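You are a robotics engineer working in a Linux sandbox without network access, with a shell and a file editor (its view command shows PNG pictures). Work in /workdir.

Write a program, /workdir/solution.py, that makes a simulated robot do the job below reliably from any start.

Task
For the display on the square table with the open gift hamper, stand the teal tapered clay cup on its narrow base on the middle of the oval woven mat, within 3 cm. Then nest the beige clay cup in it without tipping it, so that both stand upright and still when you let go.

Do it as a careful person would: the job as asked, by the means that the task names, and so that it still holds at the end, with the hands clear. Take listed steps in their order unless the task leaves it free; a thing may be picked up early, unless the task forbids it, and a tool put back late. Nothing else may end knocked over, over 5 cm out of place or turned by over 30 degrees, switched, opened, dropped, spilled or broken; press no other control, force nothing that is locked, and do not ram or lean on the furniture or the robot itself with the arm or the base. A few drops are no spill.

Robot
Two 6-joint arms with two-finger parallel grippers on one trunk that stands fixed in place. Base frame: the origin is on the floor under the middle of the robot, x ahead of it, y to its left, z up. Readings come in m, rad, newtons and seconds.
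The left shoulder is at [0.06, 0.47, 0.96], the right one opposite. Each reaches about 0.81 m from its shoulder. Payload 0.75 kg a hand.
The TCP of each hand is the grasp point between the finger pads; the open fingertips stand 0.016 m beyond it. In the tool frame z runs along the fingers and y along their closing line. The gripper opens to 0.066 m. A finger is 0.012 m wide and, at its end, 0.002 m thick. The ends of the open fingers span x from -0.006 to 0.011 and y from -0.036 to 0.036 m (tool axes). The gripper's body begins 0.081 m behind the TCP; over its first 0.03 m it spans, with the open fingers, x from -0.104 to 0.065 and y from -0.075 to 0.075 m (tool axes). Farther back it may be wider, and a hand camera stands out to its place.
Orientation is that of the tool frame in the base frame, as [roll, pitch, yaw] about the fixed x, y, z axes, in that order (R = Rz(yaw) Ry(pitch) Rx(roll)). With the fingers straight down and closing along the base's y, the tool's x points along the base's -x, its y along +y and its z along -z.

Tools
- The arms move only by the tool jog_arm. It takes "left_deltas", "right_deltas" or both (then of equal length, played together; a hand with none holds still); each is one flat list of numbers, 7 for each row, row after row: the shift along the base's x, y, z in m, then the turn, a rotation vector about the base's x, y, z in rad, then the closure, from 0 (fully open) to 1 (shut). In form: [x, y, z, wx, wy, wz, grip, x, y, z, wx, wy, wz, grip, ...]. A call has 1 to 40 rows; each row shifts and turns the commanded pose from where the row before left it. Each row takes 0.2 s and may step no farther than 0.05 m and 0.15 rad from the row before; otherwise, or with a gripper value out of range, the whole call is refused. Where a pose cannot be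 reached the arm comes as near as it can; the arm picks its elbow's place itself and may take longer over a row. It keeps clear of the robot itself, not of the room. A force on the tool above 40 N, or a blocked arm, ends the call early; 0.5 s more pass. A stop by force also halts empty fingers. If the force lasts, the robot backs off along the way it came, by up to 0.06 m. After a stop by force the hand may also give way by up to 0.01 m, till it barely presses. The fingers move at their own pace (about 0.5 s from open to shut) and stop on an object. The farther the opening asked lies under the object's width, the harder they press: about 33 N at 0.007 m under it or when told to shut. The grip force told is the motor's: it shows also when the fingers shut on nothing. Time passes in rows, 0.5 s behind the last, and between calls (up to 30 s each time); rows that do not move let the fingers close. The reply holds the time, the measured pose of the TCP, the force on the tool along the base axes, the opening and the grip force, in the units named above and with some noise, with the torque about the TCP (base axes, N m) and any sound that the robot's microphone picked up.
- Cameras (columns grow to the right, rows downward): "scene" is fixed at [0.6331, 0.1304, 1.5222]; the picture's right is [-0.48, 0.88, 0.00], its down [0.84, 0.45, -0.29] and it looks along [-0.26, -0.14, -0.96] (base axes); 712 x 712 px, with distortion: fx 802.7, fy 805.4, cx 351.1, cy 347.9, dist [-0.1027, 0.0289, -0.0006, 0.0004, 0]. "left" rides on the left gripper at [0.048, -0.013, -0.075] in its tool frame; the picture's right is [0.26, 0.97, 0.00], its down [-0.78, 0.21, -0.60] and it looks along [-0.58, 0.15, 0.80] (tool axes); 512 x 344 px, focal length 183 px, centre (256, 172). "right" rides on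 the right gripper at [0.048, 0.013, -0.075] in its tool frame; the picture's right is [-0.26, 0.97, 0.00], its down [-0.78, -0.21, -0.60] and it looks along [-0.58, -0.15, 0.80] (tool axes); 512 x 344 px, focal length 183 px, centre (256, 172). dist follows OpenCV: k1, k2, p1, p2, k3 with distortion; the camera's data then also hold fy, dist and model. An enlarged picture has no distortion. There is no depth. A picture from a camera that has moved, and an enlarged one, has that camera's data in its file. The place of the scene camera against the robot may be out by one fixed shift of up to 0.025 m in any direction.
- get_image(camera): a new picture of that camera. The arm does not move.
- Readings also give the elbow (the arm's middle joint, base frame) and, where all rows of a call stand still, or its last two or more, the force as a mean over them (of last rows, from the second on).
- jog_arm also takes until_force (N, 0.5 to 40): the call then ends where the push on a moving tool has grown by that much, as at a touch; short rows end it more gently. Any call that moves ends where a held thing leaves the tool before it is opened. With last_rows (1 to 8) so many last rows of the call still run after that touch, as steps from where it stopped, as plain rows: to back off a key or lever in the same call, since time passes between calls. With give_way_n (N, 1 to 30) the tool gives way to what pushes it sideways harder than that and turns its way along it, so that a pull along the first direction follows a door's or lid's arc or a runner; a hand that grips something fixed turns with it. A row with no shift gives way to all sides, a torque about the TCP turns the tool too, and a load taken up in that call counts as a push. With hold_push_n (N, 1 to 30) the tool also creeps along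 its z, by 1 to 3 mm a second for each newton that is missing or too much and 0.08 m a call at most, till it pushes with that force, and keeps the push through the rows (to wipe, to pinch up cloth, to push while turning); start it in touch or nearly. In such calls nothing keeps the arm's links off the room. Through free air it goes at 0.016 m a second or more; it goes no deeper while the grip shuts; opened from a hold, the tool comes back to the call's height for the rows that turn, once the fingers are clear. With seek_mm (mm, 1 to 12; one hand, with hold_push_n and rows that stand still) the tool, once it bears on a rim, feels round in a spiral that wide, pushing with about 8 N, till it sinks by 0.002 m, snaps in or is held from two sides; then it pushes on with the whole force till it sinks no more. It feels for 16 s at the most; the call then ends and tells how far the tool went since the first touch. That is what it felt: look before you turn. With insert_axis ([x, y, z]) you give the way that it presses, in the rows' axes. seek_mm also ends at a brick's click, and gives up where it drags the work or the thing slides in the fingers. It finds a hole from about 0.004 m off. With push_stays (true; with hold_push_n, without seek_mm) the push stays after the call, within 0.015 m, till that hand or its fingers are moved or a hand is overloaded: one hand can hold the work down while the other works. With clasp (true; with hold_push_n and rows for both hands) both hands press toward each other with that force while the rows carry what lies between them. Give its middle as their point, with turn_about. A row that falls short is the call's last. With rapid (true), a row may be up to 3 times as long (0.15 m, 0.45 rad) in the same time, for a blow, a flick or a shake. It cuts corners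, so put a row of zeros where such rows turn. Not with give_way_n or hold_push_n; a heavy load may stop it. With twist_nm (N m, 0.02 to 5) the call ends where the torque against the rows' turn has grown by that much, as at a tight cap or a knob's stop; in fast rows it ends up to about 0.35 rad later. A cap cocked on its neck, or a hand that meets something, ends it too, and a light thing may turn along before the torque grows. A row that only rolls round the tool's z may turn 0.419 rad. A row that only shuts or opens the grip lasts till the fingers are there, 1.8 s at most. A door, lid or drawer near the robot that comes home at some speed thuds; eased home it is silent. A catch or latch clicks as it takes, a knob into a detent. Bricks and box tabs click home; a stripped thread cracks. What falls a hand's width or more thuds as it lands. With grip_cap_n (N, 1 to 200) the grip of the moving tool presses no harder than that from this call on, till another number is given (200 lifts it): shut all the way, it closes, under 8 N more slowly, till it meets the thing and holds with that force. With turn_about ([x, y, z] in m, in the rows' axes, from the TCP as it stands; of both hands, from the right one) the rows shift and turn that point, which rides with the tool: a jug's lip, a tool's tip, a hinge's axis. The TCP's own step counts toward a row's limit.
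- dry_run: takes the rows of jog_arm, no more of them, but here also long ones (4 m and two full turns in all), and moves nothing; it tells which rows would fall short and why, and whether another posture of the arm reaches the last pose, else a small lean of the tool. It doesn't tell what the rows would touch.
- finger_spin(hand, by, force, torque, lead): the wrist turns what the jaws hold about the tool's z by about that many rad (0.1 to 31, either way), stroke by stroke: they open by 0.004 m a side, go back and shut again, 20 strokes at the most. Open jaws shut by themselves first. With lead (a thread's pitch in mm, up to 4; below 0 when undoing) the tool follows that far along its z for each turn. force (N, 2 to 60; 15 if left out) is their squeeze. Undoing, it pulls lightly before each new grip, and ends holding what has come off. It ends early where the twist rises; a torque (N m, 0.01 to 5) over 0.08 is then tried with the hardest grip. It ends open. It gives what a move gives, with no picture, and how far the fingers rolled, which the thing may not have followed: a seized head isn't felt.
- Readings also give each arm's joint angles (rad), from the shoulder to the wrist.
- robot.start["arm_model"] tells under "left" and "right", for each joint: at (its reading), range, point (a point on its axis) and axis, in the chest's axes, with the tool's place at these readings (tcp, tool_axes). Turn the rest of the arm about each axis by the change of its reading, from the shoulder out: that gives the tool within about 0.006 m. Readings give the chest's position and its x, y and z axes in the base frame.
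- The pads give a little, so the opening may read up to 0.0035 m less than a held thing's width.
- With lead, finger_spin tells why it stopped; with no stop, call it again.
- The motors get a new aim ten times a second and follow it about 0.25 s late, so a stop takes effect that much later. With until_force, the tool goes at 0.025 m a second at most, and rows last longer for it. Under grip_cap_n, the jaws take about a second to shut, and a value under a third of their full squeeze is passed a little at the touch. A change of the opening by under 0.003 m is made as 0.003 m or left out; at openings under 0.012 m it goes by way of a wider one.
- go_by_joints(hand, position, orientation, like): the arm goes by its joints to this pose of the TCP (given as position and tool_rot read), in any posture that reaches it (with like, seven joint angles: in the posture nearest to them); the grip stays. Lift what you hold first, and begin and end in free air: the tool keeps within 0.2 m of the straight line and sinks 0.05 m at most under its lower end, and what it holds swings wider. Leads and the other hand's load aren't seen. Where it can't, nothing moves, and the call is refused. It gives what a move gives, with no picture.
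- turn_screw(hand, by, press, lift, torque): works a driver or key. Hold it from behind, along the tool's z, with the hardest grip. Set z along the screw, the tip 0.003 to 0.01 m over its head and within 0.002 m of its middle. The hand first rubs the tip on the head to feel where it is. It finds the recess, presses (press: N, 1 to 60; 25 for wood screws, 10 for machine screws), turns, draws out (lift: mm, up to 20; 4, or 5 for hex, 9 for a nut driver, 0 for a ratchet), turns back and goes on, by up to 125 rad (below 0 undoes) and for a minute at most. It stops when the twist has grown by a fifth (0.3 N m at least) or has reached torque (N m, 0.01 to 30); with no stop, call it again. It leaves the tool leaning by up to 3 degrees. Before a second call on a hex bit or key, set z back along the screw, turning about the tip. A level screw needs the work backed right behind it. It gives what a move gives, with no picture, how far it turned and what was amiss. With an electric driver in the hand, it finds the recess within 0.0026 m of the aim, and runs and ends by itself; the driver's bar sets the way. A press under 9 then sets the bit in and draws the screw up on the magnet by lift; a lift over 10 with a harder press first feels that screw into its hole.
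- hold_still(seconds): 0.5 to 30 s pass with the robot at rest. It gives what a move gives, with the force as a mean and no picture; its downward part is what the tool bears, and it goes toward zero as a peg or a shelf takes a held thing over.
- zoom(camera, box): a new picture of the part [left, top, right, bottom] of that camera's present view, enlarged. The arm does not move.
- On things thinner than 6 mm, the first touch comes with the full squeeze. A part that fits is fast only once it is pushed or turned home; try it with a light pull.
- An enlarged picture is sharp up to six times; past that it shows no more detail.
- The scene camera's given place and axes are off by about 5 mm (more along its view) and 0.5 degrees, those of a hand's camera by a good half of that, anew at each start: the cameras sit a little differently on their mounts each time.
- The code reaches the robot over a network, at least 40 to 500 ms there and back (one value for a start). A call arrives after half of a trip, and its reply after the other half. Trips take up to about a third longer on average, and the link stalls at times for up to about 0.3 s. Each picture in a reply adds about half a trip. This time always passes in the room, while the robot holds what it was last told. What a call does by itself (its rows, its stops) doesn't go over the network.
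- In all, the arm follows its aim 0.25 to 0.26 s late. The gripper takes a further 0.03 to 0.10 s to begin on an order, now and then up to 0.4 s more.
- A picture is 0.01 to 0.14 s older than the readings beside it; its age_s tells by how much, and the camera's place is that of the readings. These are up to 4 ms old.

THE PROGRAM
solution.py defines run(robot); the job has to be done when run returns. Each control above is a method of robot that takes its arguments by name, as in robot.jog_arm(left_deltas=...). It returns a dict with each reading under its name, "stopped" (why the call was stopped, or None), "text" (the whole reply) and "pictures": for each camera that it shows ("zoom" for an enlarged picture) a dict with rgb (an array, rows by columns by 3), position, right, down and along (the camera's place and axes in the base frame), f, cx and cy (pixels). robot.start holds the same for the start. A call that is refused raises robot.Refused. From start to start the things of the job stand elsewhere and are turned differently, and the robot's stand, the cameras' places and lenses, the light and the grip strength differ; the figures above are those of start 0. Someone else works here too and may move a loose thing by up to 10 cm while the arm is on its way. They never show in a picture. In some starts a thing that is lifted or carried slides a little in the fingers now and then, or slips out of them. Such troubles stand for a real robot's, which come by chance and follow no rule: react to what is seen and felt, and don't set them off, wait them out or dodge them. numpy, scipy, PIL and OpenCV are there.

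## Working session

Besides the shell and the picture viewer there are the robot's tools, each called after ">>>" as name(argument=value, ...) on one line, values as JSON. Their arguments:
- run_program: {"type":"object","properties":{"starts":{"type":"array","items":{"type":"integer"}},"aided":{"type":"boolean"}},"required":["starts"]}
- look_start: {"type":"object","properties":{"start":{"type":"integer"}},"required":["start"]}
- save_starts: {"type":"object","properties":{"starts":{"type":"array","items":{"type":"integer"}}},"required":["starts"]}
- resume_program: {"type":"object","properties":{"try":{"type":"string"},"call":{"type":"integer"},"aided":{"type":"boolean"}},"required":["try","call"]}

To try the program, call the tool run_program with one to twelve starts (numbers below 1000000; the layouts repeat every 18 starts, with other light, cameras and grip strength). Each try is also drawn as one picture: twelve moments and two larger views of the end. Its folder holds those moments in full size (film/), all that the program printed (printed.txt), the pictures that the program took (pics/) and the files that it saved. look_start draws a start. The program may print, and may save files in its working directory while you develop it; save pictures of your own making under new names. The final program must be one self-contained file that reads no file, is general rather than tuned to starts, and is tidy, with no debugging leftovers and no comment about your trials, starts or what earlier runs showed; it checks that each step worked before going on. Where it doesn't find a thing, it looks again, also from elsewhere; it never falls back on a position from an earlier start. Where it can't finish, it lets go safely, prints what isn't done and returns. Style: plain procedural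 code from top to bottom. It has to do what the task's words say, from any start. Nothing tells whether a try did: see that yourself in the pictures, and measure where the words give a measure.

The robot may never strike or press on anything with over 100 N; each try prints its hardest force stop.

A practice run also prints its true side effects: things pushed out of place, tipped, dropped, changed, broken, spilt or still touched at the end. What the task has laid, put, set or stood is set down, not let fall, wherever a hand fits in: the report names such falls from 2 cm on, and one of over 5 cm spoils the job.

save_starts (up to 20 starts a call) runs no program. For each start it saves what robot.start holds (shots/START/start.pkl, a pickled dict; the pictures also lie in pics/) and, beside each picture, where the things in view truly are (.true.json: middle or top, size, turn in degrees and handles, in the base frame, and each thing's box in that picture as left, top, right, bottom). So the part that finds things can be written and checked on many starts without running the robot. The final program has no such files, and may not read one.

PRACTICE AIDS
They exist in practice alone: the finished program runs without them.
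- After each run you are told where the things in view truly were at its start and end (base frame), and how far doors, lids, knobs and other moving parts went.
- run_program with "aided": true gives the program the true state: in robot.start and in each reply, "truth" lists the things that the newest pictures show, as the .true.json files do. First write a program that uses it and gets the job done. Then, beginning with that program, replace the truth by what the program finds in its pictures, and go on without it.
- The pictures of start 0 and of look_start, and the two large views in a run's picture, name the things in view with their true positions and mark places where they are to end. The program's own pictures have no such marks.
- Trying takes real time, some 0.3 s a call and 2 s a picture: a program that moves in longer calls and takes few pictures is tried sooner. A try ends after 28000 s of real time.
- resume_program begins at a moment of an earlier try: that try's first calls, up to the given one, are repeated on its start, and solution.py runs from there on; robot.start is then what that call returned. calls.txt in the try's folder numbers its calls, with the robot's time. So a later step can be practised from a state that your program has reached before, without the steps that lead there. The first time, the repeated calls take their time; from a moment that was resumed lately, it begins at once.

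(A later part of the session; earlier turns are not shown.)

View /workdir/runs/020_start116/film.png

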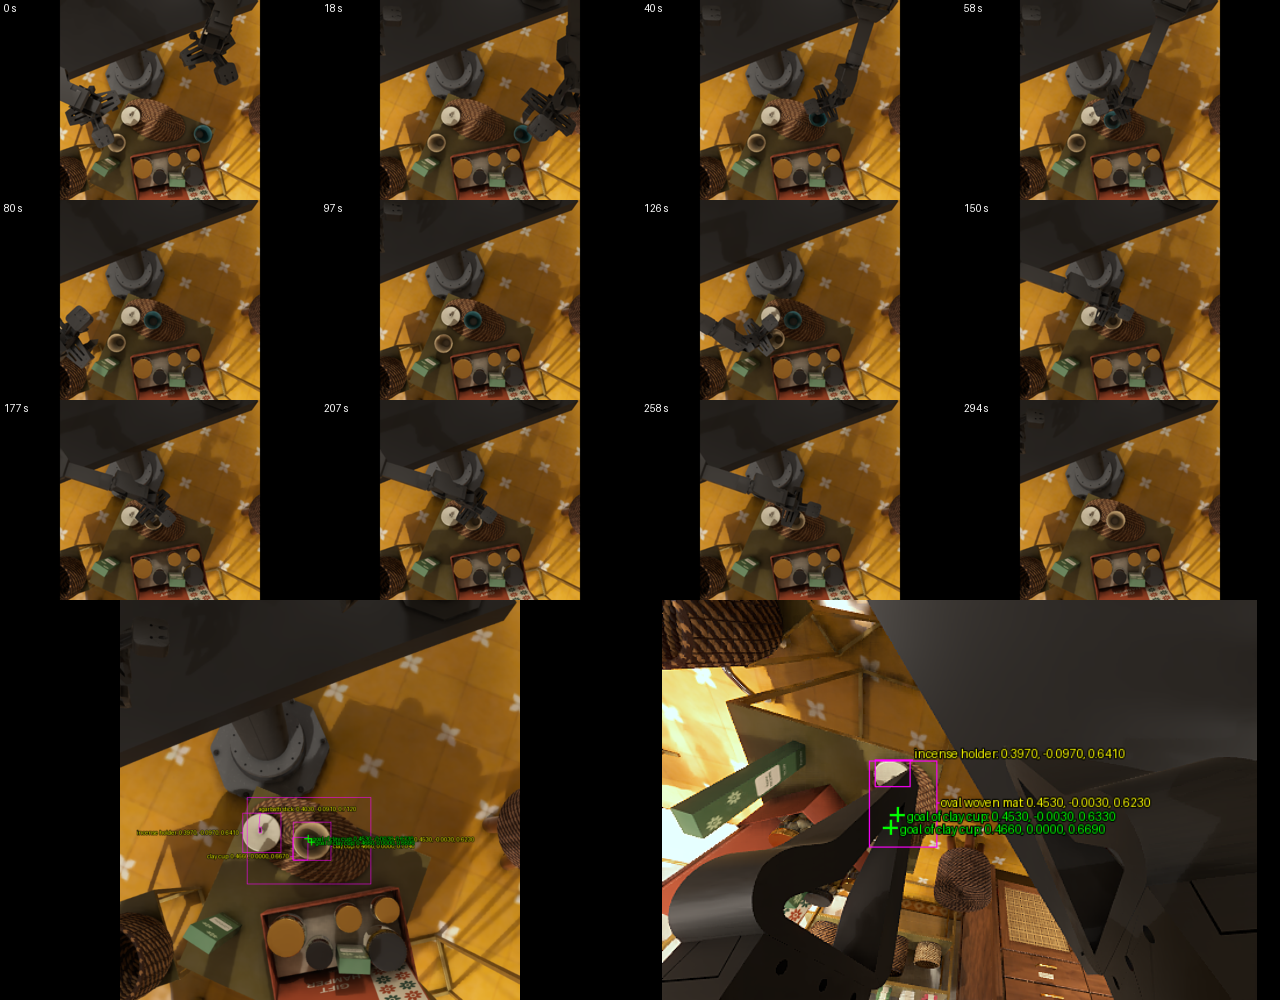

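```bash
cd /workdir && grep -n "" runs/020_start113/log.txt | sed -n '95,260p' | cut -c1-210 | grep -v "    look" | head -130
```

```text
95:#58 get_image right
97:    spot beige standing rim [ 0.4961 -0.1832  0.7036] moved [-0.5 -0.9  2.6] tilt [-1.2  0.7] val 0.98 seen 1.00 sharp 1.29 tint 0.79
98:#59 85.1s r 2 rows d=[ -3.  -2. -34.] -> [0.4595, -0.1874, 0.7518] err [-1.  0.  0.] deg [ 0. -0. -0.] F [3.6, 1.9, 5.1] w 0.0440/0N 
99:#60 get_image right
101:    spot beige standing rim [ 0.4668 -0.1794  0.7018] moved [-29.3   3.7  -1.8] tilt [-1.2  0.3] val 0.79 seen 0.85 sharp 1.19 tint 0.69
102:  ** beige:r21 lost
103:#61 87.3s r 4 rows d=[ 0.  0. 50.] -> [0.4536, -0.1908, 0.7793] err [ -6.  -3. -23.] deg [-1.  2.  0.] F [9.4, 5.2, -9.4] w 0.0440/0N 
104:#62 88.3s r 2 rows d=[ 6.  3. 23.] -> [0.4574, -0.1894, 0.7999] err [-2. -2. -2.] deg [-1.  1.  0.] F [-1.0, -1.0, -10.0] w 0.0440/0N 
105:#63 89.4s r 2 rows d=[0. 0. 0.] -> [0.458, -0.1892, 0.8007] err [1. 0. 1.] deg [0. 0. 0.] F [-1.4, -1.1, -9.2] w 0.0440/0N 
106:#64 94.2s r 21 rows d=[-322.    5.  180.] -> [0.1453, -0.1798, 0.9922] err [ 9.  4. 11.] deg [-2. -3.  1.] F [1.0, 0.9, -8.2] w 0.0440/0N 
107:#65 get_image scene
108:#66 zoom scene
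109:    spot teal mapping rim [ 0.4607 -0.0108  0.7169] moved [-0.9  1.   0.9] tilt [ 0.2 -1.7] val 0.86 seen 1.00 sharp 1.13 tint 0.55
110:#67 zoom scene
111:    spot beige mapping rim [ 0.472  -0.1746  0.7159] moved [-1.5 -0.8 -0.1] tilt [ 0.5 -1.6] val 0.92 seen 1.00 sharp 1.30 tint 0.86
112:  ** S
113:    survey {'hamper': [0.692, -0.033, -1.77], 'carton': [0.56, -0.244, 0.653], 'holder': [0.398, -0.098, 0.0], 'mat': [0.459, -0.003, 0.739]} {'teal': [0.457, -0.012, 0.707], 'beige': [0.467, -0.179, 0.701]
114:    plan beige ('cost 2.68', 'right', (-1.0), array([ -7., 156.]), 'turn 30', [[0.467, -0.179, 0.729], [0.479, -0.115, 0.729], [0.457, -0.012, 0.813]])
115:#68 103.7s r 22 rows d=[305. -25. -38.] -> [0.4471, -0.2023, 0.9635] err [-3.  2. 10.] deg [ 1.  3. -0.] F [-15.0, -9.3, -3.6] w 0.0440/0N 
116:#69 get_image right
118:    plan beige ('cost 2.64', 'right', (-1.0), array([ -7., 156.]), 'turn 30', [[0.467, -0.179, 0.729], [0.479, -0.115, 0.729], [0.457, -0.012, 0.813]])
119:#70 107.2s r 6 rows d=[   4.   -6. -180.] -> [0.4563, -0.2098, 0.7889] err [ 5. -1.  5.] deg [ 0. -0.  0.] F [3.0, 1.6, 4.8] w 0.0440/0N 
120:#71 108.0s r 1 rows d=[-5.  1. -5.] -> [0.4505, -0.2087, 0.7832] err [-1. -0. -1.] deg [0. 0. 0.] F [3.9, 1.9, 5.8] w 0.0440/0N 
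121:#72 get_image right
123:    spot beige standing rim [ 0.4676 -0.1787  0.7017] moved [0.4 0.6 0.7] tilt [1.4 0.5] val 0.82 seen 0.82 sharp 1.36 tint 0.74
124:#73 110.1s r 2 rows d=[ -0.   5. -33.] -> [0.4451, -0.2072, 0.7462] err [-5. -4. -4.] deg [-1.  1.  0.] F [-10.2, -8.1, 5.2] w 0.0440/0N 
125:#74 110.9s r 1 rows d=[5. 4. 0.] -> [0.4496, -0.2026, 0.7451] err [-1.  1. -1.] deg [-0.  0. -0.] F [-11.4, -9.1, 5.9] w 0.0440/0N 
126:#75 get_image right
128:    spot beige standing rim [ 0.4671 -0.181   0.701 ] moved [-0.4 -2.3 -0.7] tilt [4.1 0.8] val 0.67 seen 0.79 sharp 1.23 tint 0.76
129:#76 112.8s r 2 rows d=[  0.  -3. -20.] -> [0.4517, -0.2025, 0.7268] err [2. 3. 2.] deg [ 0. -0.  0.] F [-4.0, -2.2, 6.1] w 0.0440/0N 
130:#77 113.6s r 1 rows d=[-2. -3. -2.] -> [0.4516, -0.2044, 0.7254] err [2. 1. 0.] deg [ 0. -0.  0.] F [2.8, 3.0, 4.3] w 0.0440/0N 
131:#78 get_image right
133:    spot beige near rim [ 0.4674 -0.1785  0.701 ] moved [ 0.2  2.6 -0.1] tilt [-1.  -0.4] val 0.69 seen 0.75 sharp 1.22 tint 0.78
134:#79 115.6s r 3 rows d=[ -1.   1. -29.] -> [0.4457, -0.2083, 0.6954] err [-4. -5. -1.] deg [-1.  0. -0.] F [-9.2, -8.1, 7.4] w 0.0440/0N 
135:#80 116.5s r 1 rows d=[4. 5. 0.] -> [0.4513, -0.2024, 0.6955] err [1. 1. 0.] deg [ 0.  0. -0.] F [-10.1, -8.3, 6.7] w 0.0440/0N 
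136:#81 get_image right
138:    spot beige near rim [ 0.4676 -0.1782  0.7005] moved [ 0.2  0.3 -0.4] tilt [-1.  -0.3] val 0.78 seen 0.73 sharp 1.17 tint 0.76
139:  ** beige:r-7
140:#82 118.1s r 1 rows d=[-1. -0. -5.] -> [0.4509, -0.203, 0.692] err [ 1. -0.  1.] deg [-0.  0. -0.] F [-6.0, -5.7, 7.2] w 0.0440/0N 
141:#83 119.3s r 2 rows d=[0. 0. 0.] -> [0.4503, -0.2014, 0.6907] err [-1.  2. -1.] deg [ 0. -0. -0.] F [-7.8, -4.8, 5.3] w 0.0048/33N 
142:#84 120.3s r 2 rows d=[ 0. -0. 28.] -> [0.4466, -0.2056, 0.7004] err [ -4.  -4. -18.] deg [-1.  1. -0.] F [11.5, 8.7, -12.4] w 0.0048/33N 
143:#85 121.3s r 2 rows d=[ 4.  4. 18.] -> [0.4503, -0.2004, 0.719] err [-0.  1.  0.] deg [0. 0. 0.] F [11.6, 8.5, -11.7] w 0.0048/33N 
144:#86 get_image right
146:    spot beige held rim [ 0.4706 -0.1805  0.7321] moved [ 3.1 -3.4  2.9] tilt [-0.2 -2. ] val 0.41 seen 0.48 sharp 1.00 tint 0.73
147:#87 124.6s r 9 rows d=[24. 61. -3.] -> [0.4766, -0.1376, 0.7306] err [ 3.  2. 14.] deg [ 2. -0. -0.] F [-15.1, -10.8, 3.3] w 0.0048/34N 
148:#88 125.6s r 2 rows d=[ -3.  -2. -14.] -> [0.4748, -0.1394, 0.7171] err [1. 0. 1.] deg [0. 0. 0.] F [-14.6, -12.8, 5.4] w 0.0048/33N 
149:#89 get_image right
151:    spot beige held rim [ 0.4807 -0.1137  0.7295] moved [ 0.8  0.7 -0.2] tilt [-0.6  1.6] val 0.40 seen 0.48 sharp 1.05 tint 0.43
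152:#90 128.0s r 5 rows d=[-1. -1. 83.] -> [0.4719, -0.1402, 0.7782] err [ -1.  -0. -22.] deg [-1.  1.  0.] F [12.8, 10.4, -9.9] w 0.0048/33N 
153:#91 129.0s r 2 rows d=[ 1.  0. 22.] -> [0.4732, -0.1392, 0.8014] err [-0.  1.  1.] deg [-0.  0. -0.] F [17.8, 13.5, -7.5] w 0.0048/33N 
154:#92 get_image right
156:    spot beige held rim [ 0.4773 -0.1151  0.8141] moved [-1.7 -1.5  0. ] tilt [ 1.4 -2.3] val 0.44 seen 0.46 sharp 1.01 tint 0.68
157:#93 131.6s r 6 rows d=[-21. 103.  -0.] -> [0.456, -0.0369, 0.8194] err [ 3. -1. 18.] deg [ 1. -2. -0.] F [-17.8, -18.4, 0.1] w 0.0048/33N 
158:#94 132.7s r 2 rows d=[ -3.   1. -18.] -> [0.452, -0.0368, 0.8001] err [-1. -1. -1.] deg [-0.  0. -0.] F [-16.9, -19.6, 1.5] w 0.0048/33N 
159:#95 get_image right
161:    spot beige held rim [ 0.4581 -0.0144  0.8114] moved [ 1.3 -1.3 -0.4] tilt [1.5 2.2] val 0.50 seen 0.46 sharp 1.14 tint 0.68
162:#96 get_image right
164:    spot beige held rim [ 0.458  -0.0145  0.8113] moved [-0.1 -0.1 -0.1] tilt [2.1 2. ] val 0.53 seen 0.46 sharp 1.14 tint 0.66
165:#97 135.6s r 3 rows d=[-20.   2.  23.] -> [0.4313, -0.0355, 0.8016] err [ -0.  -1. -21.] deg [-1.  1. -0.] F [17.7, 21.0, -7.3] w 0.0048/33N 
166:#98 136.6s r 2 rows d=[ 0.  1. 21.] -> [0.4317, -0.0356, 0.822] err [ 0. -1. -1.] deg [-1. -0. -0.] F [19.1, 22.9, -5.9] w 0.0048/33N 
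167:#99 get_image right
169:    spot beige held rim [ 0.4373 -0.0126  0.8319] moved [0.  0.1 0.1] tilt [-0.8  0. ] val 0.53 seen 0.46 sharp 1.18 tint 0.71
170:    spot teal under rim [ 0.4574 -0.0128  0.7084] moved [ 0.1 -0.9  1.4] tilt [-0.2  0. ] val 0.47 seen 0.55 sharp 1.04 tint 0.48
171:#100 139.3s r 3 rows d=[ 20.  -0. -18.] -> [0.4511, -0.0328, 0.8268] err [-1.  3. 23.] deg [ 2. -1.  0.] F [-16.5, -18.1, 1.0] w 0.0048/33N 
172:#101 140.3s r 2 rows d=[  1.  -3. -23.] -> [0.4512, -0.0356, 0.8052] err [-1.  0.  1.] deg [ 0. -0.  0.] F [-17.2, -19.1, 1.9] w 0.0048/33N 
173:#102 141.7s r 4 rows d=[  1.  -0. -43.] -> [0.4536, -0.0346, 0.7649] err [2. 1. 3.] deg [ 0. -0. -0.] F [2.5, 3.4, 4.3] w 0.0048/33N 
174:#103 142.5s r 1 rows d=[-2. -1. -3.] -> [0.4511, -0.0373, 0.7578] err [-1. -2. -4.] deg [-1.  0.  0.] F [-17.5, -20.4, 2.6] w 0.0048/33N 
175:#104 get_image right
177:    spot beige held rim [ 0.4566 -0.0145  0.7677] moved [-0.1 -0.2 -0.1] tilt [-0.3  0.1] val 0.54 seen 0.46 sharp 1.24 tint 0.70
178:#105 144.2s r 1 rows d=[ 1.  2. -4.] -> [0.4519, -0.0357, 0.7539] err [ 0. -0.  0.] deg [-0.  0.  0.] F [-16.3, -21.6, 3.8] w 0.0048/33N 
179:#106 145.0s r 1 rows d=[-0.  0. -4.] -> [0.4535, -0.0341, 0.7522] err [2. 1. 2.] deg [ 0. -1.  0.] F [4.6, 5.2, 3.4] w 0.0048/34N 
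180:#107 145.8s r 1 rows d=[-2. -1. -4.] -> [0.4517, -0.035, 0.7487] err [-0.  1.  1.] deg [ 0. -0. -0.] F [-8.6, -9.3, 3.3] w 0.0048/33N 
181:#108 146.7s r 1 rows d=[ 0. -1. -3.] -> [0.4509, -0.0368, 0.7439] err [-1. -1. -2.] deg [-0.  0. -0.] F [-15.5, -18.0, 4.1] w 0.0046/33N 
182:#109 147.9s r 3 rows d=[ 1.  1. -8.] -> [0.4526, -0.0352, 0.7427] err [1. 0. 7.] deg [ 0. -0. -0.] F [-13.4, -17.2, 10.8] w 0.0046/33N 
183:#110 get_image right
184:    LOWERED aim [ 0.4574 -0.0128  0.7084] high 44.3
185:  ** in44
186:#111 149.3s r 2 rows d=[0. 0. 0.] -> [0.452, -0.0359, 0.7364] err [-1. -1. -6.] deg [-0.  0.  0.] F [-11.9, -15.3, 5.3] w 0.0296/0N 
187:#112 get_image right
189:    spot beige released rim [ 0.4578 -0.0131  0.7508] moved [ 0.4 -0.4  2.9] tilt [2.4 1.9] val 0.65 seen 0.71 sharp 1.23 tint 0.77
190:  ** rel42/3°
191:#113 150.8s r 1 rows d=[-1.  2.  4.] -> [0.4514, -0.0343, 0.7351] err [ 0. -0. -5.] deg [ 0. -0.  0.] F [4.5, 3.9, -1.1] w 0.0296/0N 
192:#114 151.6s r 1 rows d=[-0.  0.  4.] -> [0.449, -0.0371, 0.7353] err [-2. -3. -4.] deg [-1.  0. -0.] F [-12.0, -14.6, 0.6] w 0.0296/0N 
193:#115 152.5s r 1 rows d=[2. 3. 4.] -> [0.4509, -0.0338, 0.7391] err [-0.  0. -0.] deg [-0.  0.  0.] F [-12.6, -14.7, 1.3] w 0.0296/0N 
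194:#116 153.3s r 1 rows d=[ 0. -0.  2.] -> [0.4506, -0.0339, 0.7394] err [-0.  0. -2.] deg [-0.  0. -0.] F [-6.1, -7.2, -1.4] w 0.0296/0N 
195:#117 154.1s r 1 rows d=[ 0. -0.  2.] -> [0.4505, -0.0339, 0.7378] err [-0.  0. -3.] deg [0. 0. 0.] F [13.6, 14.1, -2.6] w 0.0296/0N 
196:#118 154.9s r 1 rows d=[ 0. -0.  3.] -> [0.4504, -0.034, 0.7379] err [-1.  0. -3.] deg [-0.  0. -0.] F [11.1, 11.9, -5.0] w 0.0296/0N 
197:#119 155.9s r 1 rows d=[ 1. -0.  3.] -> [0.4499, -0.0354, 0.7382] err [-1. -1. -3.] deg [-0.  0.  0.] F [13.2, 15.6, -6.1] w 0.0296/0N 
198:#120 156.7s r 1 rows d=[1. 1. 3.] -> [0.4502, -0.0355, 0.7382] err [-1. -1. -3.] deg [-1.  0.  0.] F [2.0, 2.3, -6.4] w 0.0296/0N 
199:#121 157.5s r 1 rows d=[1. 1. 3.] -> [0.4511, -0.0341, 0.7395] err [ 0.  0. -2.] deg [ 0. -0.  0.] F [18.4, 21.8, -9.9] w 0.0296/0N 
200:#122 158.4s r 1 rows d=[-0. -0.  2.] -> [0.4506, -0.0347, 0.7397] err [-0. -1. -1.] deg [-0. -0. -0.] F [5.0, 6.0, -8.5] w 0.0296/0N 
201:#123 159.3s r 1 rows d=[0. 1. 1.] -> [0.4505, -0.0347, 0.7401] err [-0. -1. -1.] deg [-0. -0. -0.] F [0.2, -1.5, -7.4] w 0.0296/0N 
202:#124 160.5s r 2 rows d=[0. 0. 0.] -> [0.4509, -0.0348, 0.7419] err [ 0. -0.  2.] deg [-0.  0. -0.] F [-4.1, -4.7, -1.4] w 0.0052/33N 
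203:#125 161.4s r 1 rows d=[0. 1. 4.] -> [0.45, -0.0344, 0.7427] err [-1. -0. -3.] deg [-0.  0. -0.] F [1.3, 1.4, -2.6] w 0.0052/33N 
204:#126 162.2s r 1 rows d=[1. 0. 4.] -> [0.4504, -0.0335, 0.7447] err [-1.  1. -2.] deg [-0.  0.  0.] F [8.8, 10.4, -9.7] w 0.0052/33N 
205:#127 163.0s r 1 rows d=[ 1. -1.  4.] -> [0.4519, -0.0319, 0.7511] err [1. 2. 2.] deg [ 1. -0.  0.] F [17.3, 20.7, -8.2] w 0.0052/33N 
206:#128 163.9s r 1 rows d=[-1. -2.  4.] -> [0.4512, -0.0335, 0.7555] err [0. 1. 0.] deg [ 0. -0.  0.] F [14.3, 19.3, -10.1] w 0.0052/33N 
207:#129 164.7s r 1 rows d=[-0. -1.  4.] -> [0.4494, -0.0368, 0.7559] err [-2. -3. -4.] deg [-1.  0. -0.] F [-0.8, -1.4, -10.2] w 0.0052/33N 
208:#130 165.5s r 1 rows d=[2. 3. 4.] -> [0.4526, -0.0331, 0.7624] err [2. 1. 2.] deg [ 0. -0. -0.] F [18.0, 20.8, -8.8] w 0.0052/33N 
209:#131 167.3s r 6 rows d=[ 8. -0.  0.] -> [0.46, -0.0314, 0.7723] err [-0.  2. 10.] deg [ 1.  1. -0.] F [-8.1, -8.3, -4.3] w 0.0052/33N 
210:#132 168.1s r 1 rows d=[  0.  -2. -10.] -> [0.4641, -0.032, 0.776] err [ 4.  1. 14.] deg [ 1. -0.  0.] F [-8.2, -9.7, 2.0] w 0.0052/33N 
211:#133 169.1s r 2 rows d=[ -4.  -1. -14.] -> [0.4624, -0.0321, 0.7678] err [2. 1. 5.] deg [ 0. -0.  0.] F [-6.9, -10.0, 3.6] w 0.0052/32N 
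212:#134 169.9s r 1 rows d=[-2. -1. -5.] -> [0.4603, -0.0326, 0.7622] err [ 0.  1. -0.] deg [-0. -0.  0.] F [-12.7, -15.8, 2.5] w 0.0052/33N 
213:#135 get_image right
215:    spot beige held rim [ 0.4555 -0.0103  0.7728] moved [-0.9  0.4  0.7] tilt [-0.1 -2.3] val 0.58 seen 0.46 sharp 1.24 tint 0.78
216:#136 171.5s r 1 rows d=[ 0. -1. -4.] -> [0.4583, -0.0334, 0.7558] err [-2.  0. -2.] deg [-0. -0. -0.] F [-20.0, -21.1, 3.1] w 0.0052/33N 
217:#137 172.3s r 1 rows d=[ 2. -0. -4.] -> [0.4604, -0.0336, 0.7523] err [-0.  0.  0.] deg [ 0.  0. -0.] F [-20.8, -21.2, 2.7] w 0.0052/33N 
218:#138 173.2s r 1 rows d=[ 0. -0. -4.] -> [0.4606, -0.0343, 0.7483] err [-0. -1.  0.] deg [-0.  0. -0.] F [-20.5, -21.5, 3.4] w 0.0052/33N 
219:#139 174.1s r 1 rows d=[ 0.  1. -4.] -> [0.4631, -0.0337, 0.747] err [2. 0. 3.] deg [ 0. -0.  0.] F [3.8, 4.1, 3.0] w 0.0052/33N 
220:#140 174.9s r 1 rows d=[-2. -0. -3.] -> [0.461, -0.0343, 0.7425] err [ 0. -1. -2.] deg [ 0. -0.  0.] F [1.5, -0.4, 1.7] w 0.0052/33N 
221:#141 176.1s r 3 rows d=[-0.  1. -8.] -> [0.4605, -0.0346, 0.7392] err [-0. -1.  5.] deg [ 0. -0.  0.] F [-16.1, -17.3, 7.5] w 0.0052/33N 
222:#142 get_image right
223:    LOWERED aim [ 0.4565 -0.0115  0.7084] high 41.8
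224:  ** in42
225:#143 177.5s r 2 rows d=[0. 0. 0.] -> [0.46, -0.0351, 0.7347] err [-1. -1. -4.] deg [-0.  0. -0.] F [-17.4, -19.6, 4.9] w 0.0302/0N 
226:#144 get_image right
228:    spot beige released rim [ 0.4592 -0.0113  0.7486] moved [2.7 0.2 0.7] tilt [0.  2.7] val 0.62 seen 0.71 sharp 1.16 tint 0.81
229:  ** rel40/3°
230:#145 179.7s r 4 rows d=[ 0.  0. 50.] -> [0.4545, -0.0406, 0.7561] err [ -6.  -5. -29.] deg [-2.  2.  0.] F [-0.9, -1.2, -7.6] w 0.0302/0N 
231:#146 180.7s r 2 rows d=[ 6.  5. 29.] -> [0.4612, -0.0338, 0.7854] err [1. 1. 1.] deg [-0. -0.  0.] F [-0.2, -1.1, -8.1] w 0.0302/0N 
232:#147 181.9s r 2 rows d=[0. 0. 0.] -> [0.4621, -0.033, 0.7879] err [1. 1. 3.] deg [ 0. -0. -0.] F [-1.5, -2.3, -7.4] w 0.0442/0N 
233:#148 188.7s r 31 rows d=[-326. -151.  193.] -> [0.1436, -0.1777, 1.0] err [ 7.  6. 19.] deg [-6. -0.  0.] F [1.5, 0.7, -7.9] w 0.0442/0N 
234:#149 get_image scene
235:#150 zoom scene
236:#150 no-teal-mapping
237:#151 zoom scene
238:#151 no-teal-mapping
239:#152 zoom scene
240:    spot beige mapping rim [ 0.4611 -0.0088  0.7583] moved [17.6  3.  42.3] tilt [ 0.6 -0.3] val 0.79 seen 1.00 sharp 1.22 tint 0.75
241:  ** S
```

>>> run_program(starts=[34,38,105,109,122,123,124,126,127,128,130,131])

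```text
start 34: the program ran to its end; ended at 172 s after 148 calls; force stops 0; side effects: none; picture: runs/021_start34/film.png
truly, at the start (base frame, m): clay cup middle [0.621, 0.197, 0.661], turned -135.0 degrees; oval woven mat middle [0.477, 0.027, 0.623], turned -135.0 degrees; clay cup middle [0.491, -0.177, 0.661], turned -49.0 degrees; agarbatti stick middle [0.427, -0.061, 0.712], turned -135.0 degrees; incense box middle [0.586, -0.213, 0.737], turned -143.0 degrees; incense holder middle [0.421, -0.067, 0.641], turned -135.0 degrees; snack jar middle [0.648, -0.086, 0.726], turned -146.0 degrees; snack jar middle [0.665, 0.041, 0.718], turned -162.0 degrees; spice jar middle [0.704, -0.039, 0.725], turned -154.0 degrees; snack jar middle [0.679, 0.117, 0.717], turned -170.0 degrees; incense box middle [0.733, 0.016, 0.756], turned -115.0 degrees; snack jar middle [0.743, 0.083, 0.736], turned -178.0 degrees; hamper insert middle [0.691, 0.004, 0.654], turned -102.0 degrees; hamper box middle [0.717, -0.001, 0.672], turned -102.0 degrees; hamper lid middle [0.806, -0.02, 0.763], turned -102.0 degrees
truly, at the end (base frame, m): clay cup middle [0.484, 0.021, 0.667], turned -157.0 degrees; oval woven mat middle [0.477, 0.027, 0.623], turned -135.0 degrees; clay cup middle [0.485, 0.021, 0.703], turned -85.0 degrees; agarbatti stick middle [0.428, -0.061, 0.712], turned -135.0 degrees
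Done: the cups stand nested on the middle of the mat.
S teal:l28 d+1 S beige:r28 #65 slide-15 in47 rel49/2° in40 rel39/3° S rise 35.5/3.7° | 172s 148 calls cpu 26

start 38: the program ran to its end; ended at 235 s after 157 calls; force stops 2, the hardest at 40 N; side effects: none; picture: runs/021_start38/film.png
truly, at the start (base frame, m): clay cup middle [0.573, 0.22, 0.661], turned -135.0 degrees; oval woven mat middle [0.429, 0.05, 0.623], turned -135.0 degrees; clay cup middle [0.458, -0.145, 0.661], turned -142.0 degrees; agarbatti stick middle [0.38, -0.037, 0.712], turned -135.0 degrees; incense box middle [0.538, -0.19, 0.737], turned -143.0 degrees; incense holder middle [0.373, -0.044, 0.641], turned -135.0 degrees; snack jar middle [0.601, -0.062, 0.726], turned -146.0 degrees; snack jar middle [0.631, 0.141, 0.717], turned -170.0 degrees; snack jar middle [0.617, 0.064, 0.718], turned -162.0 degrees; spice jar middle [0.656, -0.016, 0.725], turned -154.0 degrees; snack jar middle [0.696, 0.106, 0.736], turned -178.0 degrees; incense box middle [0.686, 0.039, 0.756], turned -115.0 degrees; hamper insert middle [0.643, 0.028, 0.654], turned -102.0 degrees
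truly, at the end (base frame, m): clay cup middle [0.434, 0.051, 0.667], turned -141.0 degrees; oval woven mat middle [0.429, 0.05, 0.623], turned -135.0 degrees; clay cup middle [0.434, 0.051, 0.702], turned -177.0 degrees; agarbatti stick middle [0.38, -0.037, 0.712], turned -135.0 degrees
Done: the cups stand nested on the middle of the mat.
S teal:l14 d+3 S beige:r28 in41 rel41/2° in44 rel44/2° #139!stopped in row 1 (right hand): the force on the to #140!stopped in row 2 (right hand): the force on the to in43 rel34/1° S rise 33.0/1.4° | 235s 157 calls cpu 29

start 105: the program ran to its end; ended at 207 s after 179 calls; force stops 0; side effects: none; picture: runs/021_start105/film.png
truly, at the start (base frame, m): clay cup middle [0.555, 0.197, 0.661], turned 34.0 degrees; oval woven mat middle [0.431, 0.019, 0.623], turned -135.0 degrees; clay cup middle [0.461, -0.17, 0.661], turned 94.0 degrees; agarbatti stick middle [0.381, -0.069, 0.712], turned -135.0 degrees; incense box middle [0.54, -0.221, 0.737], turned -143.0 degrees; snack jar middle [0.602, -0.094, 0.726], turned -146.0 degrees; incense holder middle [0.375, -0.075, 0.641], turned -135.0 degrees; snack jar middle [0.633, 0.109, 0.717], turned -170.0 degrees; snack jar middle [0.619, 0.033, 0.718], turned -162.0 degrees; spice jar middle [0.658, -0.047, 0.725], turned -154.0 degrees; snack jar middle [0.697, 0.075, 0.736], turned -178.0 degrees; incense box middle [0.687, 0.008, 0.756], turned -115.0 degrees; hamper insert middle [0.645, -0.003, 0.654], turned -102.0 degrees; hamper lid middle [0.76, -0.028, 0.763], turned -102.0 degrees; hamper box middle [0.671, -0.009, 0.672], turned -102.0 degrees; display table middle [0.582, -0.047, 0.31], turned -135.0 degrees
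truly, at the end (base frame, m): clay cup middle [0.431, 0.025, 0.667], turned 29.0 degrees; oval woven mat middle [0.431, 0.019, 0.623], turned -135.0 degrees; clay cup middle [0.431, 0.025, 0.702], turned 137.0 degrees; agarbatti stick middle [0.381, -0.068, 0.712], turned -135.0 degrees; incense holder middle [0.375, -0.075, 0.641], turned -135.0 degrees
Done: the cups stand nested on the middle of the mat.
S teal:l21 d+0 S teal:l28 d+5 S beige:r-14 in46 rel44/3° in39 rel35/2° S rise 34.0/2.2° | 207s 179 calls cpu 40

start 109: the program ran to its end; ended at 164 s after 138 calls; force stops 0; side effects: none; picture: runs/021_start109/film.png
truly, at the start (base frame, m): clay cup middle [0.62, 0.214, 0.661], turned -135.0 degrees; oval woven mat middle [0.476, 0.045, 0.623], turned -135.0 degrees; clay cup middle [0.496, -0.158, 0.661], turned -49.0 degrees; agarbatti stick middle [0.426, -0.043, 0.712], turned -135.0 degrees; incense box middle [0.585, -0.196, 0.737], turned -143.0 degrees; incense holder middle [0.42, -0.05, 0.641], turned -135.0 degrees; snack jar middle [0.678, 0.135, 0.717], turned -170.0 degrees; snack jar middle [0.647, -0.068, 0.726], turned -146.0 degrees; snack jar middle [0.664, 0.058, 0.718], turned -162.0 degrees
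truly, at the end (base frame, m): clay cup middle [0.481, 0.055, 0.667], turned -156.0 degrees; oval woven mat middle [0.476, 0.045, 0.623], turned -135.0 degrees; clay cup middle [0.481, 0.055, 0.702], turned -84.0 degrees; agarbatti stick middle [0.426, -0.043, 0.712], turned -135.0 degrees
Done: the cups stand nested on the middle of the mat.
S teal:l28 d+2 S beige:r28 in47 rel46/5° in39 rel37/1° S rise 34.0/1.0° | 164s 138 calls cpu 28

start 122: the program ran to its end; ended at 220 s after 165 calls; force stops 0; side effects: none; picture: runs/021_start122/film.png
truly, at the start (base frame, m): clay cup middle [0.576, 0.223, 0.661], turned 54.0 degrees; oval woven mat middle [0.426, 0.024, 0.623], turned -135.0 degrees; clay cup middle [0.462, -0.148, 0.661], turned -45.0 degrees; agarbatti stick middle [0.376, -0.064, 0.712], turned -135.0 degrees; incense holder middle [0.37, -0.07, 0.641], turned -135.0 degrees; incense box middle [0.535, -0.216, 0.737], turned -143.0 degrees; snack jar middle [0.597, -0.089, 0.726], turned -146.0 degrees; snack jar middle [0.628, 0.114, 0.717], turned -170.0 degrees; snack jar middle [0.614, 0.038, 0.718], turned -162.0 degrees; spice jar middle [0.653, -0.042, 0.725], turned -154.0 degrees; incense box middle [0.682, 0.013, 0.756], turned -115.0 degrees; snack jar middle [0.692, 0.08, 0.736], turned -178.0 degrees
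truly, at the end (base frame, m): clay cup middle [0.431, 0.033, 0.667], turned 42.0 degrees; oval woven mat middle [0.426, 0.024, 0.623], turned -135.0 degrees; clay cup middle [0.431, 0.033, 0.702], turned -102.0 degrees; agarbatti stick middle [0.376, -0.063, 0.712], turned -135.0 degrees
Done: the cups stand nested on the middle of the mat.
S teal:l21 d+1 S beige:r21 in44 rel44/2° in44 rel44/2° in36 rel34/1° S rise 33.0/1.5° | 220s 165 calls cpu 29

start 123: the program ran to its end; ended at 220 s after 151 calls; force stops 0; side effects: none; picture: runs/021_start123/film.png
truly, at the start (base frame, m): clay cup middle [0.555, 0.197, 0.661], turned 34.0 degrees; oval woven mat middle [0.431, 0.019, 0.623], turned -135.0 degrees; clay cup middle [0.461, -0.17, 0.661], turned 94.0 degrees; agarbatti stick middle [0.381, -0.069, 0.712], turned -135.0 degrees; incense box middle [0.54, -0.221, 0.737], turned -143.0 degrees; snack jar middle [0.602, -0.094, 0.726], turned -146.0 degrees; incense holder middle [0.375, -0.075, 0.641], turned -135.0 degrees; snack jar middle [0.619, 0.033, 0.718], turned -162.0 degrees; spice jar middle [0.658, -0.047, 0.725], turned -154.0 degrees; snack jar middle [0.633, 0.109, 0.717], turned -170.0 degrees; incense box middle [0.687, 0.008, 0.756], turned -115.0 degrees; hamper insert middle [0.645, -0.003, 0.654], turned -102.0 degrees; snack jar middle [0.697, 0.075, 0.736], turned -178.0 degrees; hamper box middle [0.671, -0.009, 0.672], turned -102.0 degrees; hamper lid middle [0.76, -0.028, 0.763], turned -102.0 degrees; display table middle [0.582, -0.047, 0.31], turned -135.0 degrees
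truly, at the end (base frame, m): clay cup middle [0.432, 0.03, 0.667], turned 42.0 degrees; oval woven mat middle [0.431, 0.019, 0.623], turned -135.0 degrees; clay cup middle [0.432, 0.03, 0.702], turned 150.0 degrees; agarbatti stick middle [0.381, -0.068, 0.712], turned -135.0 degrees
Done: the cups stand nested on the middle of the mat.
S teal:l21 #25 slide+7 d+0 S beige:r14 lost S beige:r21 in44 rel44/2° in37 rel35/2° S rise 33.5/1.2° | 220s 151 calls cpu 39

start 124: the program ran to its end; ended at 316 s after 227 calls; force stops 0; side effects: none; picture: runs/021_start124/film.png
truly, at the start (base frame, m): clay cup middle [0.621, 0.197, 0.661], turned -135.0 degrees; oval woven mat middle [0.477, 0.027, 0.623], turned -135.0 degrees; clay cup middle [0.491, -0.177, 0.661], turned -49.0 degrees; agarbatti stick middle [0.427, -0.061, 0.712], turned -135.0 degrees; incense box middle [0.585, -0.214, 0.737], turned -143.0 degrees; incense holder middle [0.421, -0.067, 0.641], turned -135.0 degrees; snack jar middle [0.648, -0.086, 0.726], turned -146.0 degrees; spice jar middle [0.704, -0.04, 0.725], turned -154.0 degrees; snack jar middle [0.679, 0.117, 0.717], turned -170.0 degrees; snack jar middle [0.665, 0.04, 0.718], turned -162.0 degrees; incense box middle [0.733, 0.016, 0.756], turned -115.0 degrees
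truly, at the end (base frame, m): clay cup middle [0.486, 0.026, 0.667], turned -147.0 degrees; oval woven mat middle [0.477, 0.027, 0.623], turned -135.0 degrees; clay cup middle [0.486, 0.026, 0.701], turned -111.0 degrees; agarbatti stick middle [0.428, -0.061, 0.712], turned -135.0 degrees
Done: the cups stand nested on the middle of the mat.
S teal:l28 d+3 S beige:r28 in47 rel48/4° in56 rel44/5° in49 rel38/0° S rise 33.0/0.2° | 315s 227 calls cpu 28

start 126: the program ran to its end; ended at 160 s after 135 calls; force stops 0; side effects: none; picture: runs/021_start126/film.png
truly, at the start (base frame, m): clay cup middle [0.587, 0.177, 0.661], turned -135.0 degrees; oval woven mat middle [0.443, 0.007, 0.623], turned -135.0 degrees; clay cup middle [0.486, -0.17, 0.661], turned 137.0 degrees; agarbatti stick middle [0.393, -0.081, 0.712], turned -135.0 degrees; incense box middle [0.552, -0.233, 0.737], turned -143.0 degrees; snack jar middle [0.614, -0.106, 0.726], turned -146.0 degrees; incense holder middle [0.387, -0.087, 0.641], turned -135.0 degrees; snack jar middle [0.645, 0.097, 0.717], turned -170.0 degrees; spice jar middle [0.67, -0.059, 0.725], turned -154.0 degrees; snack jar middle [0.631, 0.021, 0.718], turned -162.0 degrees; incense box middle [0.699, -0.004, 0.756], turned -115.0 degrees; snack jar middle [0.709, 0.063, 0.736], turned -178.0 degrees; hamper insert middle [0.657, -0.016, 0.654], turned -102.0 degrees; hamper lid middle [0.772, -0.04, 0.763], turned -102.0 degrees; hamper box middle [0.683, -0.021, 0.672], turned -102.0 degrees
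truly, at the end (base frame, m): clay cup middle [0.449, 0.007, 0.667], turned -153.0 degrees; oval woven mat middle [0.443, 0.007, 0.623], turned -135.0 degrees; clay cup middle [0.449, 0.007, 0.702], turned 63.0 degrees; agarbatti stick middle [0.393, -0.081, 0.712], turned -135.0 degrees
Done: the cups stand nested on the middle of the mat.
S teal:l28 d+2 S beige:r21 in44 rel44/1° in38 rel35/1° S rise 33.5/1.5° | 160s 135 calls cpu 29

start 127: the program ran to its end; ended at 203 s after 119 calls; force stops 1, the hardest at 40 N; side effects: none; picture: runs/021_start127/film.png
truly, at the start (base frame, m): clay cup middle [0.62, 0.214, 0.661], turned -135.0 degrees; oval woven mat middle [0.476, 0.045, 0.623], turned -135.0 degrees; clay cup middle [0.496, -0.158, 0.661], turned -49.0 degrees; agarbatti stick middle [0.426, -0.043, 0.712], turned -135.0 degrees; incense box middle [0.585, -0.196, 0.737], turned -143.0 degrees; incense holder middle [0.42, -0.049, 0.641], turned -135.0 degrees; snack jar middle [0.678, 0.135, 0.717], turned -170.0 degrees; snack jar middle [0.647, -0.068, 0.726], turned -146.0 degrees; snack jar middle [0.664, 0.058, 0.718], turned -162.0 degrees; snack jar middle [0.742, 0.101, 0.736], turned -178.0 degrees; incense box middle [0.732, 0.033, 0.756], turned -115.0 degrees
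truly, at the end (base frame, m): clay cup middle [0.484, 0.044, 0.667], turned -147.0 degrees; oval woven mat middle [0.476, 0.045, 0.623], turned -135.0 degrees; clay cup middle [0.484, 0.044, 0.702], turned -111.0 degrees; agarbatti stick middle [0.426, -0.043, 0.712], turned -135.0 degrees
Done: the cups stand nested on the middle of the mat.
S teal:l28 lost S teal:l21 d-1 S beige:r28 in46 rel38/2° #110!stopped in row 3 (right hand): the force on the to S rise 35.0/1.4° | 203s 119 calls cpu 34

start 128: the program ran to its end; ended at 219 s after 157 calls; force stops 2, the hardest at 40 N; side effects: none; picture: runs/021_start128/film.png
truly, at the start (base frame, m): clay cup middle [0.573, 0.22, 0.661], turned -135.0 degrees; oval woven mat middle [0.429, 0.05, 0.623], turned -135.0 degrees; clay cup middle [0.457, -0.145, 0.661], turned -142.0 degrees; agarbatti stick middle [0.38, -0.038, 0.712], turned -135.0 degrees; incense box middle [0.538, -0.19, 0.737], turned -143.0 degrees; snack jar middle [0.601, -0.063, 0.726], turned -146.0 degrees; snack jar middle [0.631, 0.14, 0.717], turned -170.0 degrees; incense holder middle [0.373, -0.044, 0.641], turned -135.0 degrees; snack jar middle [0.617, 0.064, 0.718], turned -162.0 degrees; snack jar middle [0.696, 0.106, 0.736], turned -178.0 degrees; spice jar middle [0.656, -0.016, 0.725], turned -154.0 degrees; incense box middle [0.686, 0.039, 0.756], turned -115.0 degrees; hamper insert middle [0.643, 0.028, 0.654], turned -102.0 degrees; hamper lid middle [0.758, 0.003, 0.763], turned -102.0 degrees; hamper box middle [0.67, 0.022, 0.672], turned -102.0 degrees
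truly, at the end (base frame, m): clay cup middle [0.44, 0.053, 0.667], turned -106.0 degrees; oval woven mat middle [0.429, 0.05, 0.623], turned -135.0 degrees; clay cup middle [0.44, 0.053, 0.702], turned -178.0 degrees; agarbatti stick middle [0.379, -0.038, 0.712], turned -135.0 degrees
Done: the cups stand nested on the middle of the mat.
S teal:l14 d+1 S beige:r28 in43 rel42/5° in41 rel42/2° #140!stopped in row 4 (right hand): the force on the to #142!stopped in row 5 (right hand): the force on the to in33 rel32/0° S rise 33.0/0.5° | 219s 157 calls cpu 33

start 130: the program ran to its end; ended at 152 s after 102 calls; force stops 0; side effects: none; picture: runs/021_start130/film.png
truly, at the start (base frame, m): clay cup middle [0.597, 0.158, 0.661], turned 55.0 degrees; oval woven mat middle [0.465, -0.016, 0.623], turned -135.0 degrees; clay cup middle [0.498, -0.202, 0.661], turned -127.0 degrees; agarbatti stick middle [0.416, -0.103, 0.712], turned -135.0 degrees; incense box middle [0.574, -0.256, 0.737], turned -143.0 degrees; incense holder middle [0.409, -0.11, 0.641], turned -135.0 degrees; snack jar middle [0.637, -0.128, 0.726], turned -146.0 degrees; snack jar middle [0.668, 0.075, 0.717], turned -170.0 degrees; snack jar middle [0.653, -0.002, 0.718], turned -162.0 degrees; spice jar middle [0.692, -0.082, 0.725], turned -154.0 degrees; incense box middle [0.722, -0.027, 0.756], turned -115.0 degrees; snack jar middle [0.732, 0.041, 0.736], turned -178.0 degrees; hamper insert middle [0.679, -0.038, 0.654], turned -102.0 degrees; hamper box middle [0.706, -0.044, 0.672], turned -102.0 degrees; hamper lid middle [0.794, -0.063, 0.763], turned -102.0 degrees
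truly, at the end (base frame, m): clay cup middle [0.47, -0.01, 0.667], turned 43.0 degrees; oval woven mat middle [0.465, -0.016, 0.623], turned -135.0 degrees; clay cup middle [0.471, -0.009, 0.704], turned -138.0 degrees; agarbatti stick middle [0.416, -0.103, 0.712], turned -135.0 degrees; incense holder middle [0.409, -0.11, 0.641], turned -135.0 degrees
Done: the cups stand nested on the middle of the mat.
S teal:l28 d+2 S beige:r14 in41 rel35/5° S rise 35.5/4.9° | 152s 102 calls cpu 28

start 131: the program ran to its end; ended at 568 s after 391 calls; force stops 0; side effects: none; picture: runs/021_start131/film.png
truly, at the start (base frame, m): clay cup middle [0.59, 0.189, 0.661], turned -27.0 degrees; oval woven mat middle [0.452, -0.002, 0.623], turned -135.0 degrees; clay cup middle [0.497, -0.18, 0.661], turned 27.0 degrees; agarbatti stick middle [0.402, -0.09, 0.712], turned -135.0 degrees; incense box middle [0.561, -0.243, 0.737], turned -143.0 degrees; incense holder middle [0.396, -0.096, 0.641], turned -135.0 degrees; snack jar middle [0.623, -0.115, 0.726], turned -146.0 degrees; snack jar middle [0.64, 0.011, 0.718], turned -162.0 degrees; spice jar middle [0.679, -0.068, 0.725], turned -154.0 degrees; incense box middle [0.708, -0.013, 0.756], turned -115.0 degrees; snack jar middle [0.654, 0.088, 0.717], turned -170.0 degrees; hamper insert middle [0.666, -0.025, 0.654], turned -102.0 degrees; hamper box middle [0.692, -0.03, 0.672], turned -102.0 degrees; snack jar middle [0.718, 0.054, 0.736], turned -178.0 degrees; hamper lid middle [0.781, -0.049, 0.763], turned -102.0 degrees
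truly, at the end (base frame, m): clay cup middle [0.455, 0.002, 0.667], turned -4.0 degrees; oval woven mat middle [0.451, -0.002, 0.623], turned -135.0 degrees; clay cup middle [0.455, 0.002, 0.701], turned -4.0 degrees; agarbatti stick middle [0.402, -0.09, 0.712], turned -135.0 degrees; incense holder middle [0.395, -0.096, 0.641], turned -135.0 degrees
Done: the cups stand nested on the middle of the mat.
S teal:l28 lost S teal:l21 d+2 S beige:r21 in40 rel38/6° in45 rel45/2° in41 rel37/5° S rise 35.5/5.6° beige:l28 lost S rise 35.5/5.5° beige:l28 in44 rel43/0° in42 rel41/2° in42 rel42/2° in42 rel42/2° in36 rel32/1° S rise 33.0/0.7° | 568s 391 calls cpu 63
```

```bash
cd /workdir && for s in "38 13[6-9]|14[0-4]" "128 13[7-9]|14[0-5]" "127 10[5-9]|11[0-2]"; do set -- $s; echo "== $1"; grep -E "^#($2) " runs/021_start$1/log.txt | cut -c1-330; done; echo == 114;  grep -E "^#(12[2-8]) " runs/020_start114/log.txt | cut -c1-330
```

```text
== 38
#136 199.9s r 1 rows d=[2. 2. 4.] -> [0.4159, 0.0711, 0.7417] err [-1. -1. -3.] deg [-0.  0.  0.] F [1.3, 1.5, -4.6] w 0.0047/33N 
#137 201.0s r 1 rows d=[1. 1. 4.] -> [0.4167, 0.0717, 0.7423] err [ 0. -0. -3.] deg [-0.  0.  0.] F [2.4, 2.9, -6.3] w 0.0047/33N 
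#138 202.1s r 1 rows d=[-0.  0.  4.] -> [0.4167, 0.0716, 0.7426] err [ 0. -0. -4.] deg [-0.  0.  0.] F [3.5, 6.0, -8.6] w 0.0047/33N 
#139 203.6s r 1 rows d=[-0.  0.  4.] -> [0.4158, 0.0707, 0.7434] err [-1. -1. -3.] deg [ 0.  0. -0.] F [8.4, 15.1, -1.6] w 0.0047/33N stopped in row 1 (right hand): the force on the tool passed its limit at 40 N (the readings are from after the stop); the commanded pose is now the measured one
#140 205.1s r 2 rows d=[-2. -1. 15.] -> [0.4123, 0.0646, 0.7366] err [ -2.  -5. -21.] deg [-2.  1. -1.] F [-9.0, -15.9, 2.1] w 0.0047/33N stopped in row 2 (right hand): the force on the tool passed its limit at 40 N (the readings are from after the stop); the commanded pose is now the measured one
#141 get_image right
#142 208.3s r 5 rows d=[  3.   5. -11.] -> [0.4133, 0.0711, 0.7321] err [-2.  2.  6.] deg [ 0. -0. -0.] F [-7.1, -9.9, 5.1] w 0.0047/33N 
#143 get_image right
#144 210.4s r 2 rows d=[0. 0. 0.] -> [0.4142, 0.0717, 0.732] err [ 1.  1. -0.] deg [ 0. -0. -0.] F [2.1, 4.0, 3.7] w 0.0295/0N 
== 128
#137 187.2s r 1 rows d=[0. 0. 4.] -> [0.4223, 0.0727, 0.7529] err [-1. -2. -4.] deg [-0.  0.  0.] F [-12.0, -20.6, -0.3] w 0.0059/21N 
#138 188.2s r 1 rows d=[1. 2. 4.] -> [0.4223, 0.0728, 0.7532] err [-1. -1. -4.] deg [-0.  0.  0.] F [-11.5, -19.1, -1.2] w 0.0059/21N 
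#139 189.4s r 1 rows d=[1. 1. 4.] -> [0.4244, 0.0756, 0.7634] err [1. 1. 6.] deg [ 0. -0.  0.] F [-10.2, -17.8, 0.6] w 0.0059/21N 
#140 190.8s r 7 rows d=[-10.  -8.  -1.] -> [0.4181, 0.0695, 0.7429] err [  3.   2. -19.] deg [ -1.   0. -17.] F [-2.0, -3.5, 1.3] w 0.0059/21N stopped in row 4 (right hand): the force on the tool passed its limit at 40 N (the readings are from after the stop); the commanded pose is now the measured one
#141 get_image right
#142 194.0s r 5 rows d=[-3. -2.  2.] -> [0.4134, 0.0659, 0.7312] err [ -2.  -2. -14.] deg [-1.  1.  0.] F [-4.4, -7.7, 0.0] w 0.0059/21N stopped in row 5 (right hand): the force on the tool passed its limit at 40 N (the readings are from after the stop); the commanded pose is now the measured one
#143 get_image right
#144 195.9s r 2 rows d=[0. 0. 0.] -> [0.4128, 0.0665, 0.7314] err [-1.  1.  0.] deg [ 0.  0. -0.] F [-5.7, -9.6, 1.3] w 0.0298/0N 
#145 get_image right
== 127
#105 177.3s r 2 rows d=[0. 0. 0.] -> [0.4637, 0.0774, 0.7431] err [ 0.  0. -0.] deg [0. 0. 0.] F [-6.1, -7.2, 4.1] w 0.0297/0N 
#106 get_image right
#107 180.0s r 4 rows d=[ 0.  0. 50.] -> [0.4605, 0.0726, 0.7632] err [ -3.  -5. -30.] deg [-2.  1. -0.] F [6.8, 10.6, -8.4] w 0.0297/0N 
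#108 181.5s r 3 rows d=[ 3.  5. 30.] -> [0.4641, 0.078, 0.7923] err [ 0.  1. -1.] deg [-0.  0.  0.] F [-0.7, -1.2, -7.6] w 0.0297/0N 
#109 183.1s r 2 rows d=[0. 0. 0.] -> [0.4649, 0.0784, 0.7943] err [1. 0. 2.] deg [-0. -0. -0.] F [16.4, 24.1, -6.0] w 0.0437/0N 
#110 184.6s r 21 rows d=[-329. -262.  187.] -> [0.4618, 0.0743, 0.8096] err [ 325.  258. -171.] deg [ 16. -17. -29.] F [-17.8, -27.6, 1.5] w 0.0437/0N stopped in row 3 (right hand): the force on the tool passed its limit at 40 N (the readings are from after the stop); the commanded pose is now the measured one
#111 get_image scene
#112 zoom scene
#112 no-teal-mapping
== 114
#122 224.4s l 1 rows d=[ 2.  0. -4.] -> [0.2802, 0.505, 0.7504] err [-1. -0. -1.] deg [0. 0. 0.] F [-0.2, -0.1, 6.7] w 0.0050/33N 
#123 225.5s l 1 rows d=[ 1.  0. -4.] -> [0.2793, 0.5045, 0.7465] err [-2. -1.  0.] deg [-0.  0.  0.] F [-5.1, -1.0, 7.0] w 0.0050/33N 
#124 226.6s l 1 rows d=[ 2.  1. -4.] -> [0.279, 0.5044, 0.7421] err [-2. -1. -0.] deg [-0.  1. -0.] F [-9.5, -3.1, 11.0] w 0.0050/33N 
#125 228.4s l 4 rows d=[  2.   1. -10.] -> [0.2826, 0.5049, 0.7391] err [ 1. -0.  7.] deg [-0. -1.  0.] F [0.5, 0.5, 3.7] w 0.0050/33N stopped in row 4 (left hand): the force on the tool passed its limit at 40 N (the readings are from after the stop); the commanded pose is now the measured one
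#126 get_image left
#127 230.4s l 2 rows d=[0. 0. 0.] -> [0.2827, 0.5047, 0.7391] err [ 0. -0.  0.] deg [-0. -0. -0.] F [1.3, 0.6, 1.7] w 0.0300/0N 
#128 get_image left
```

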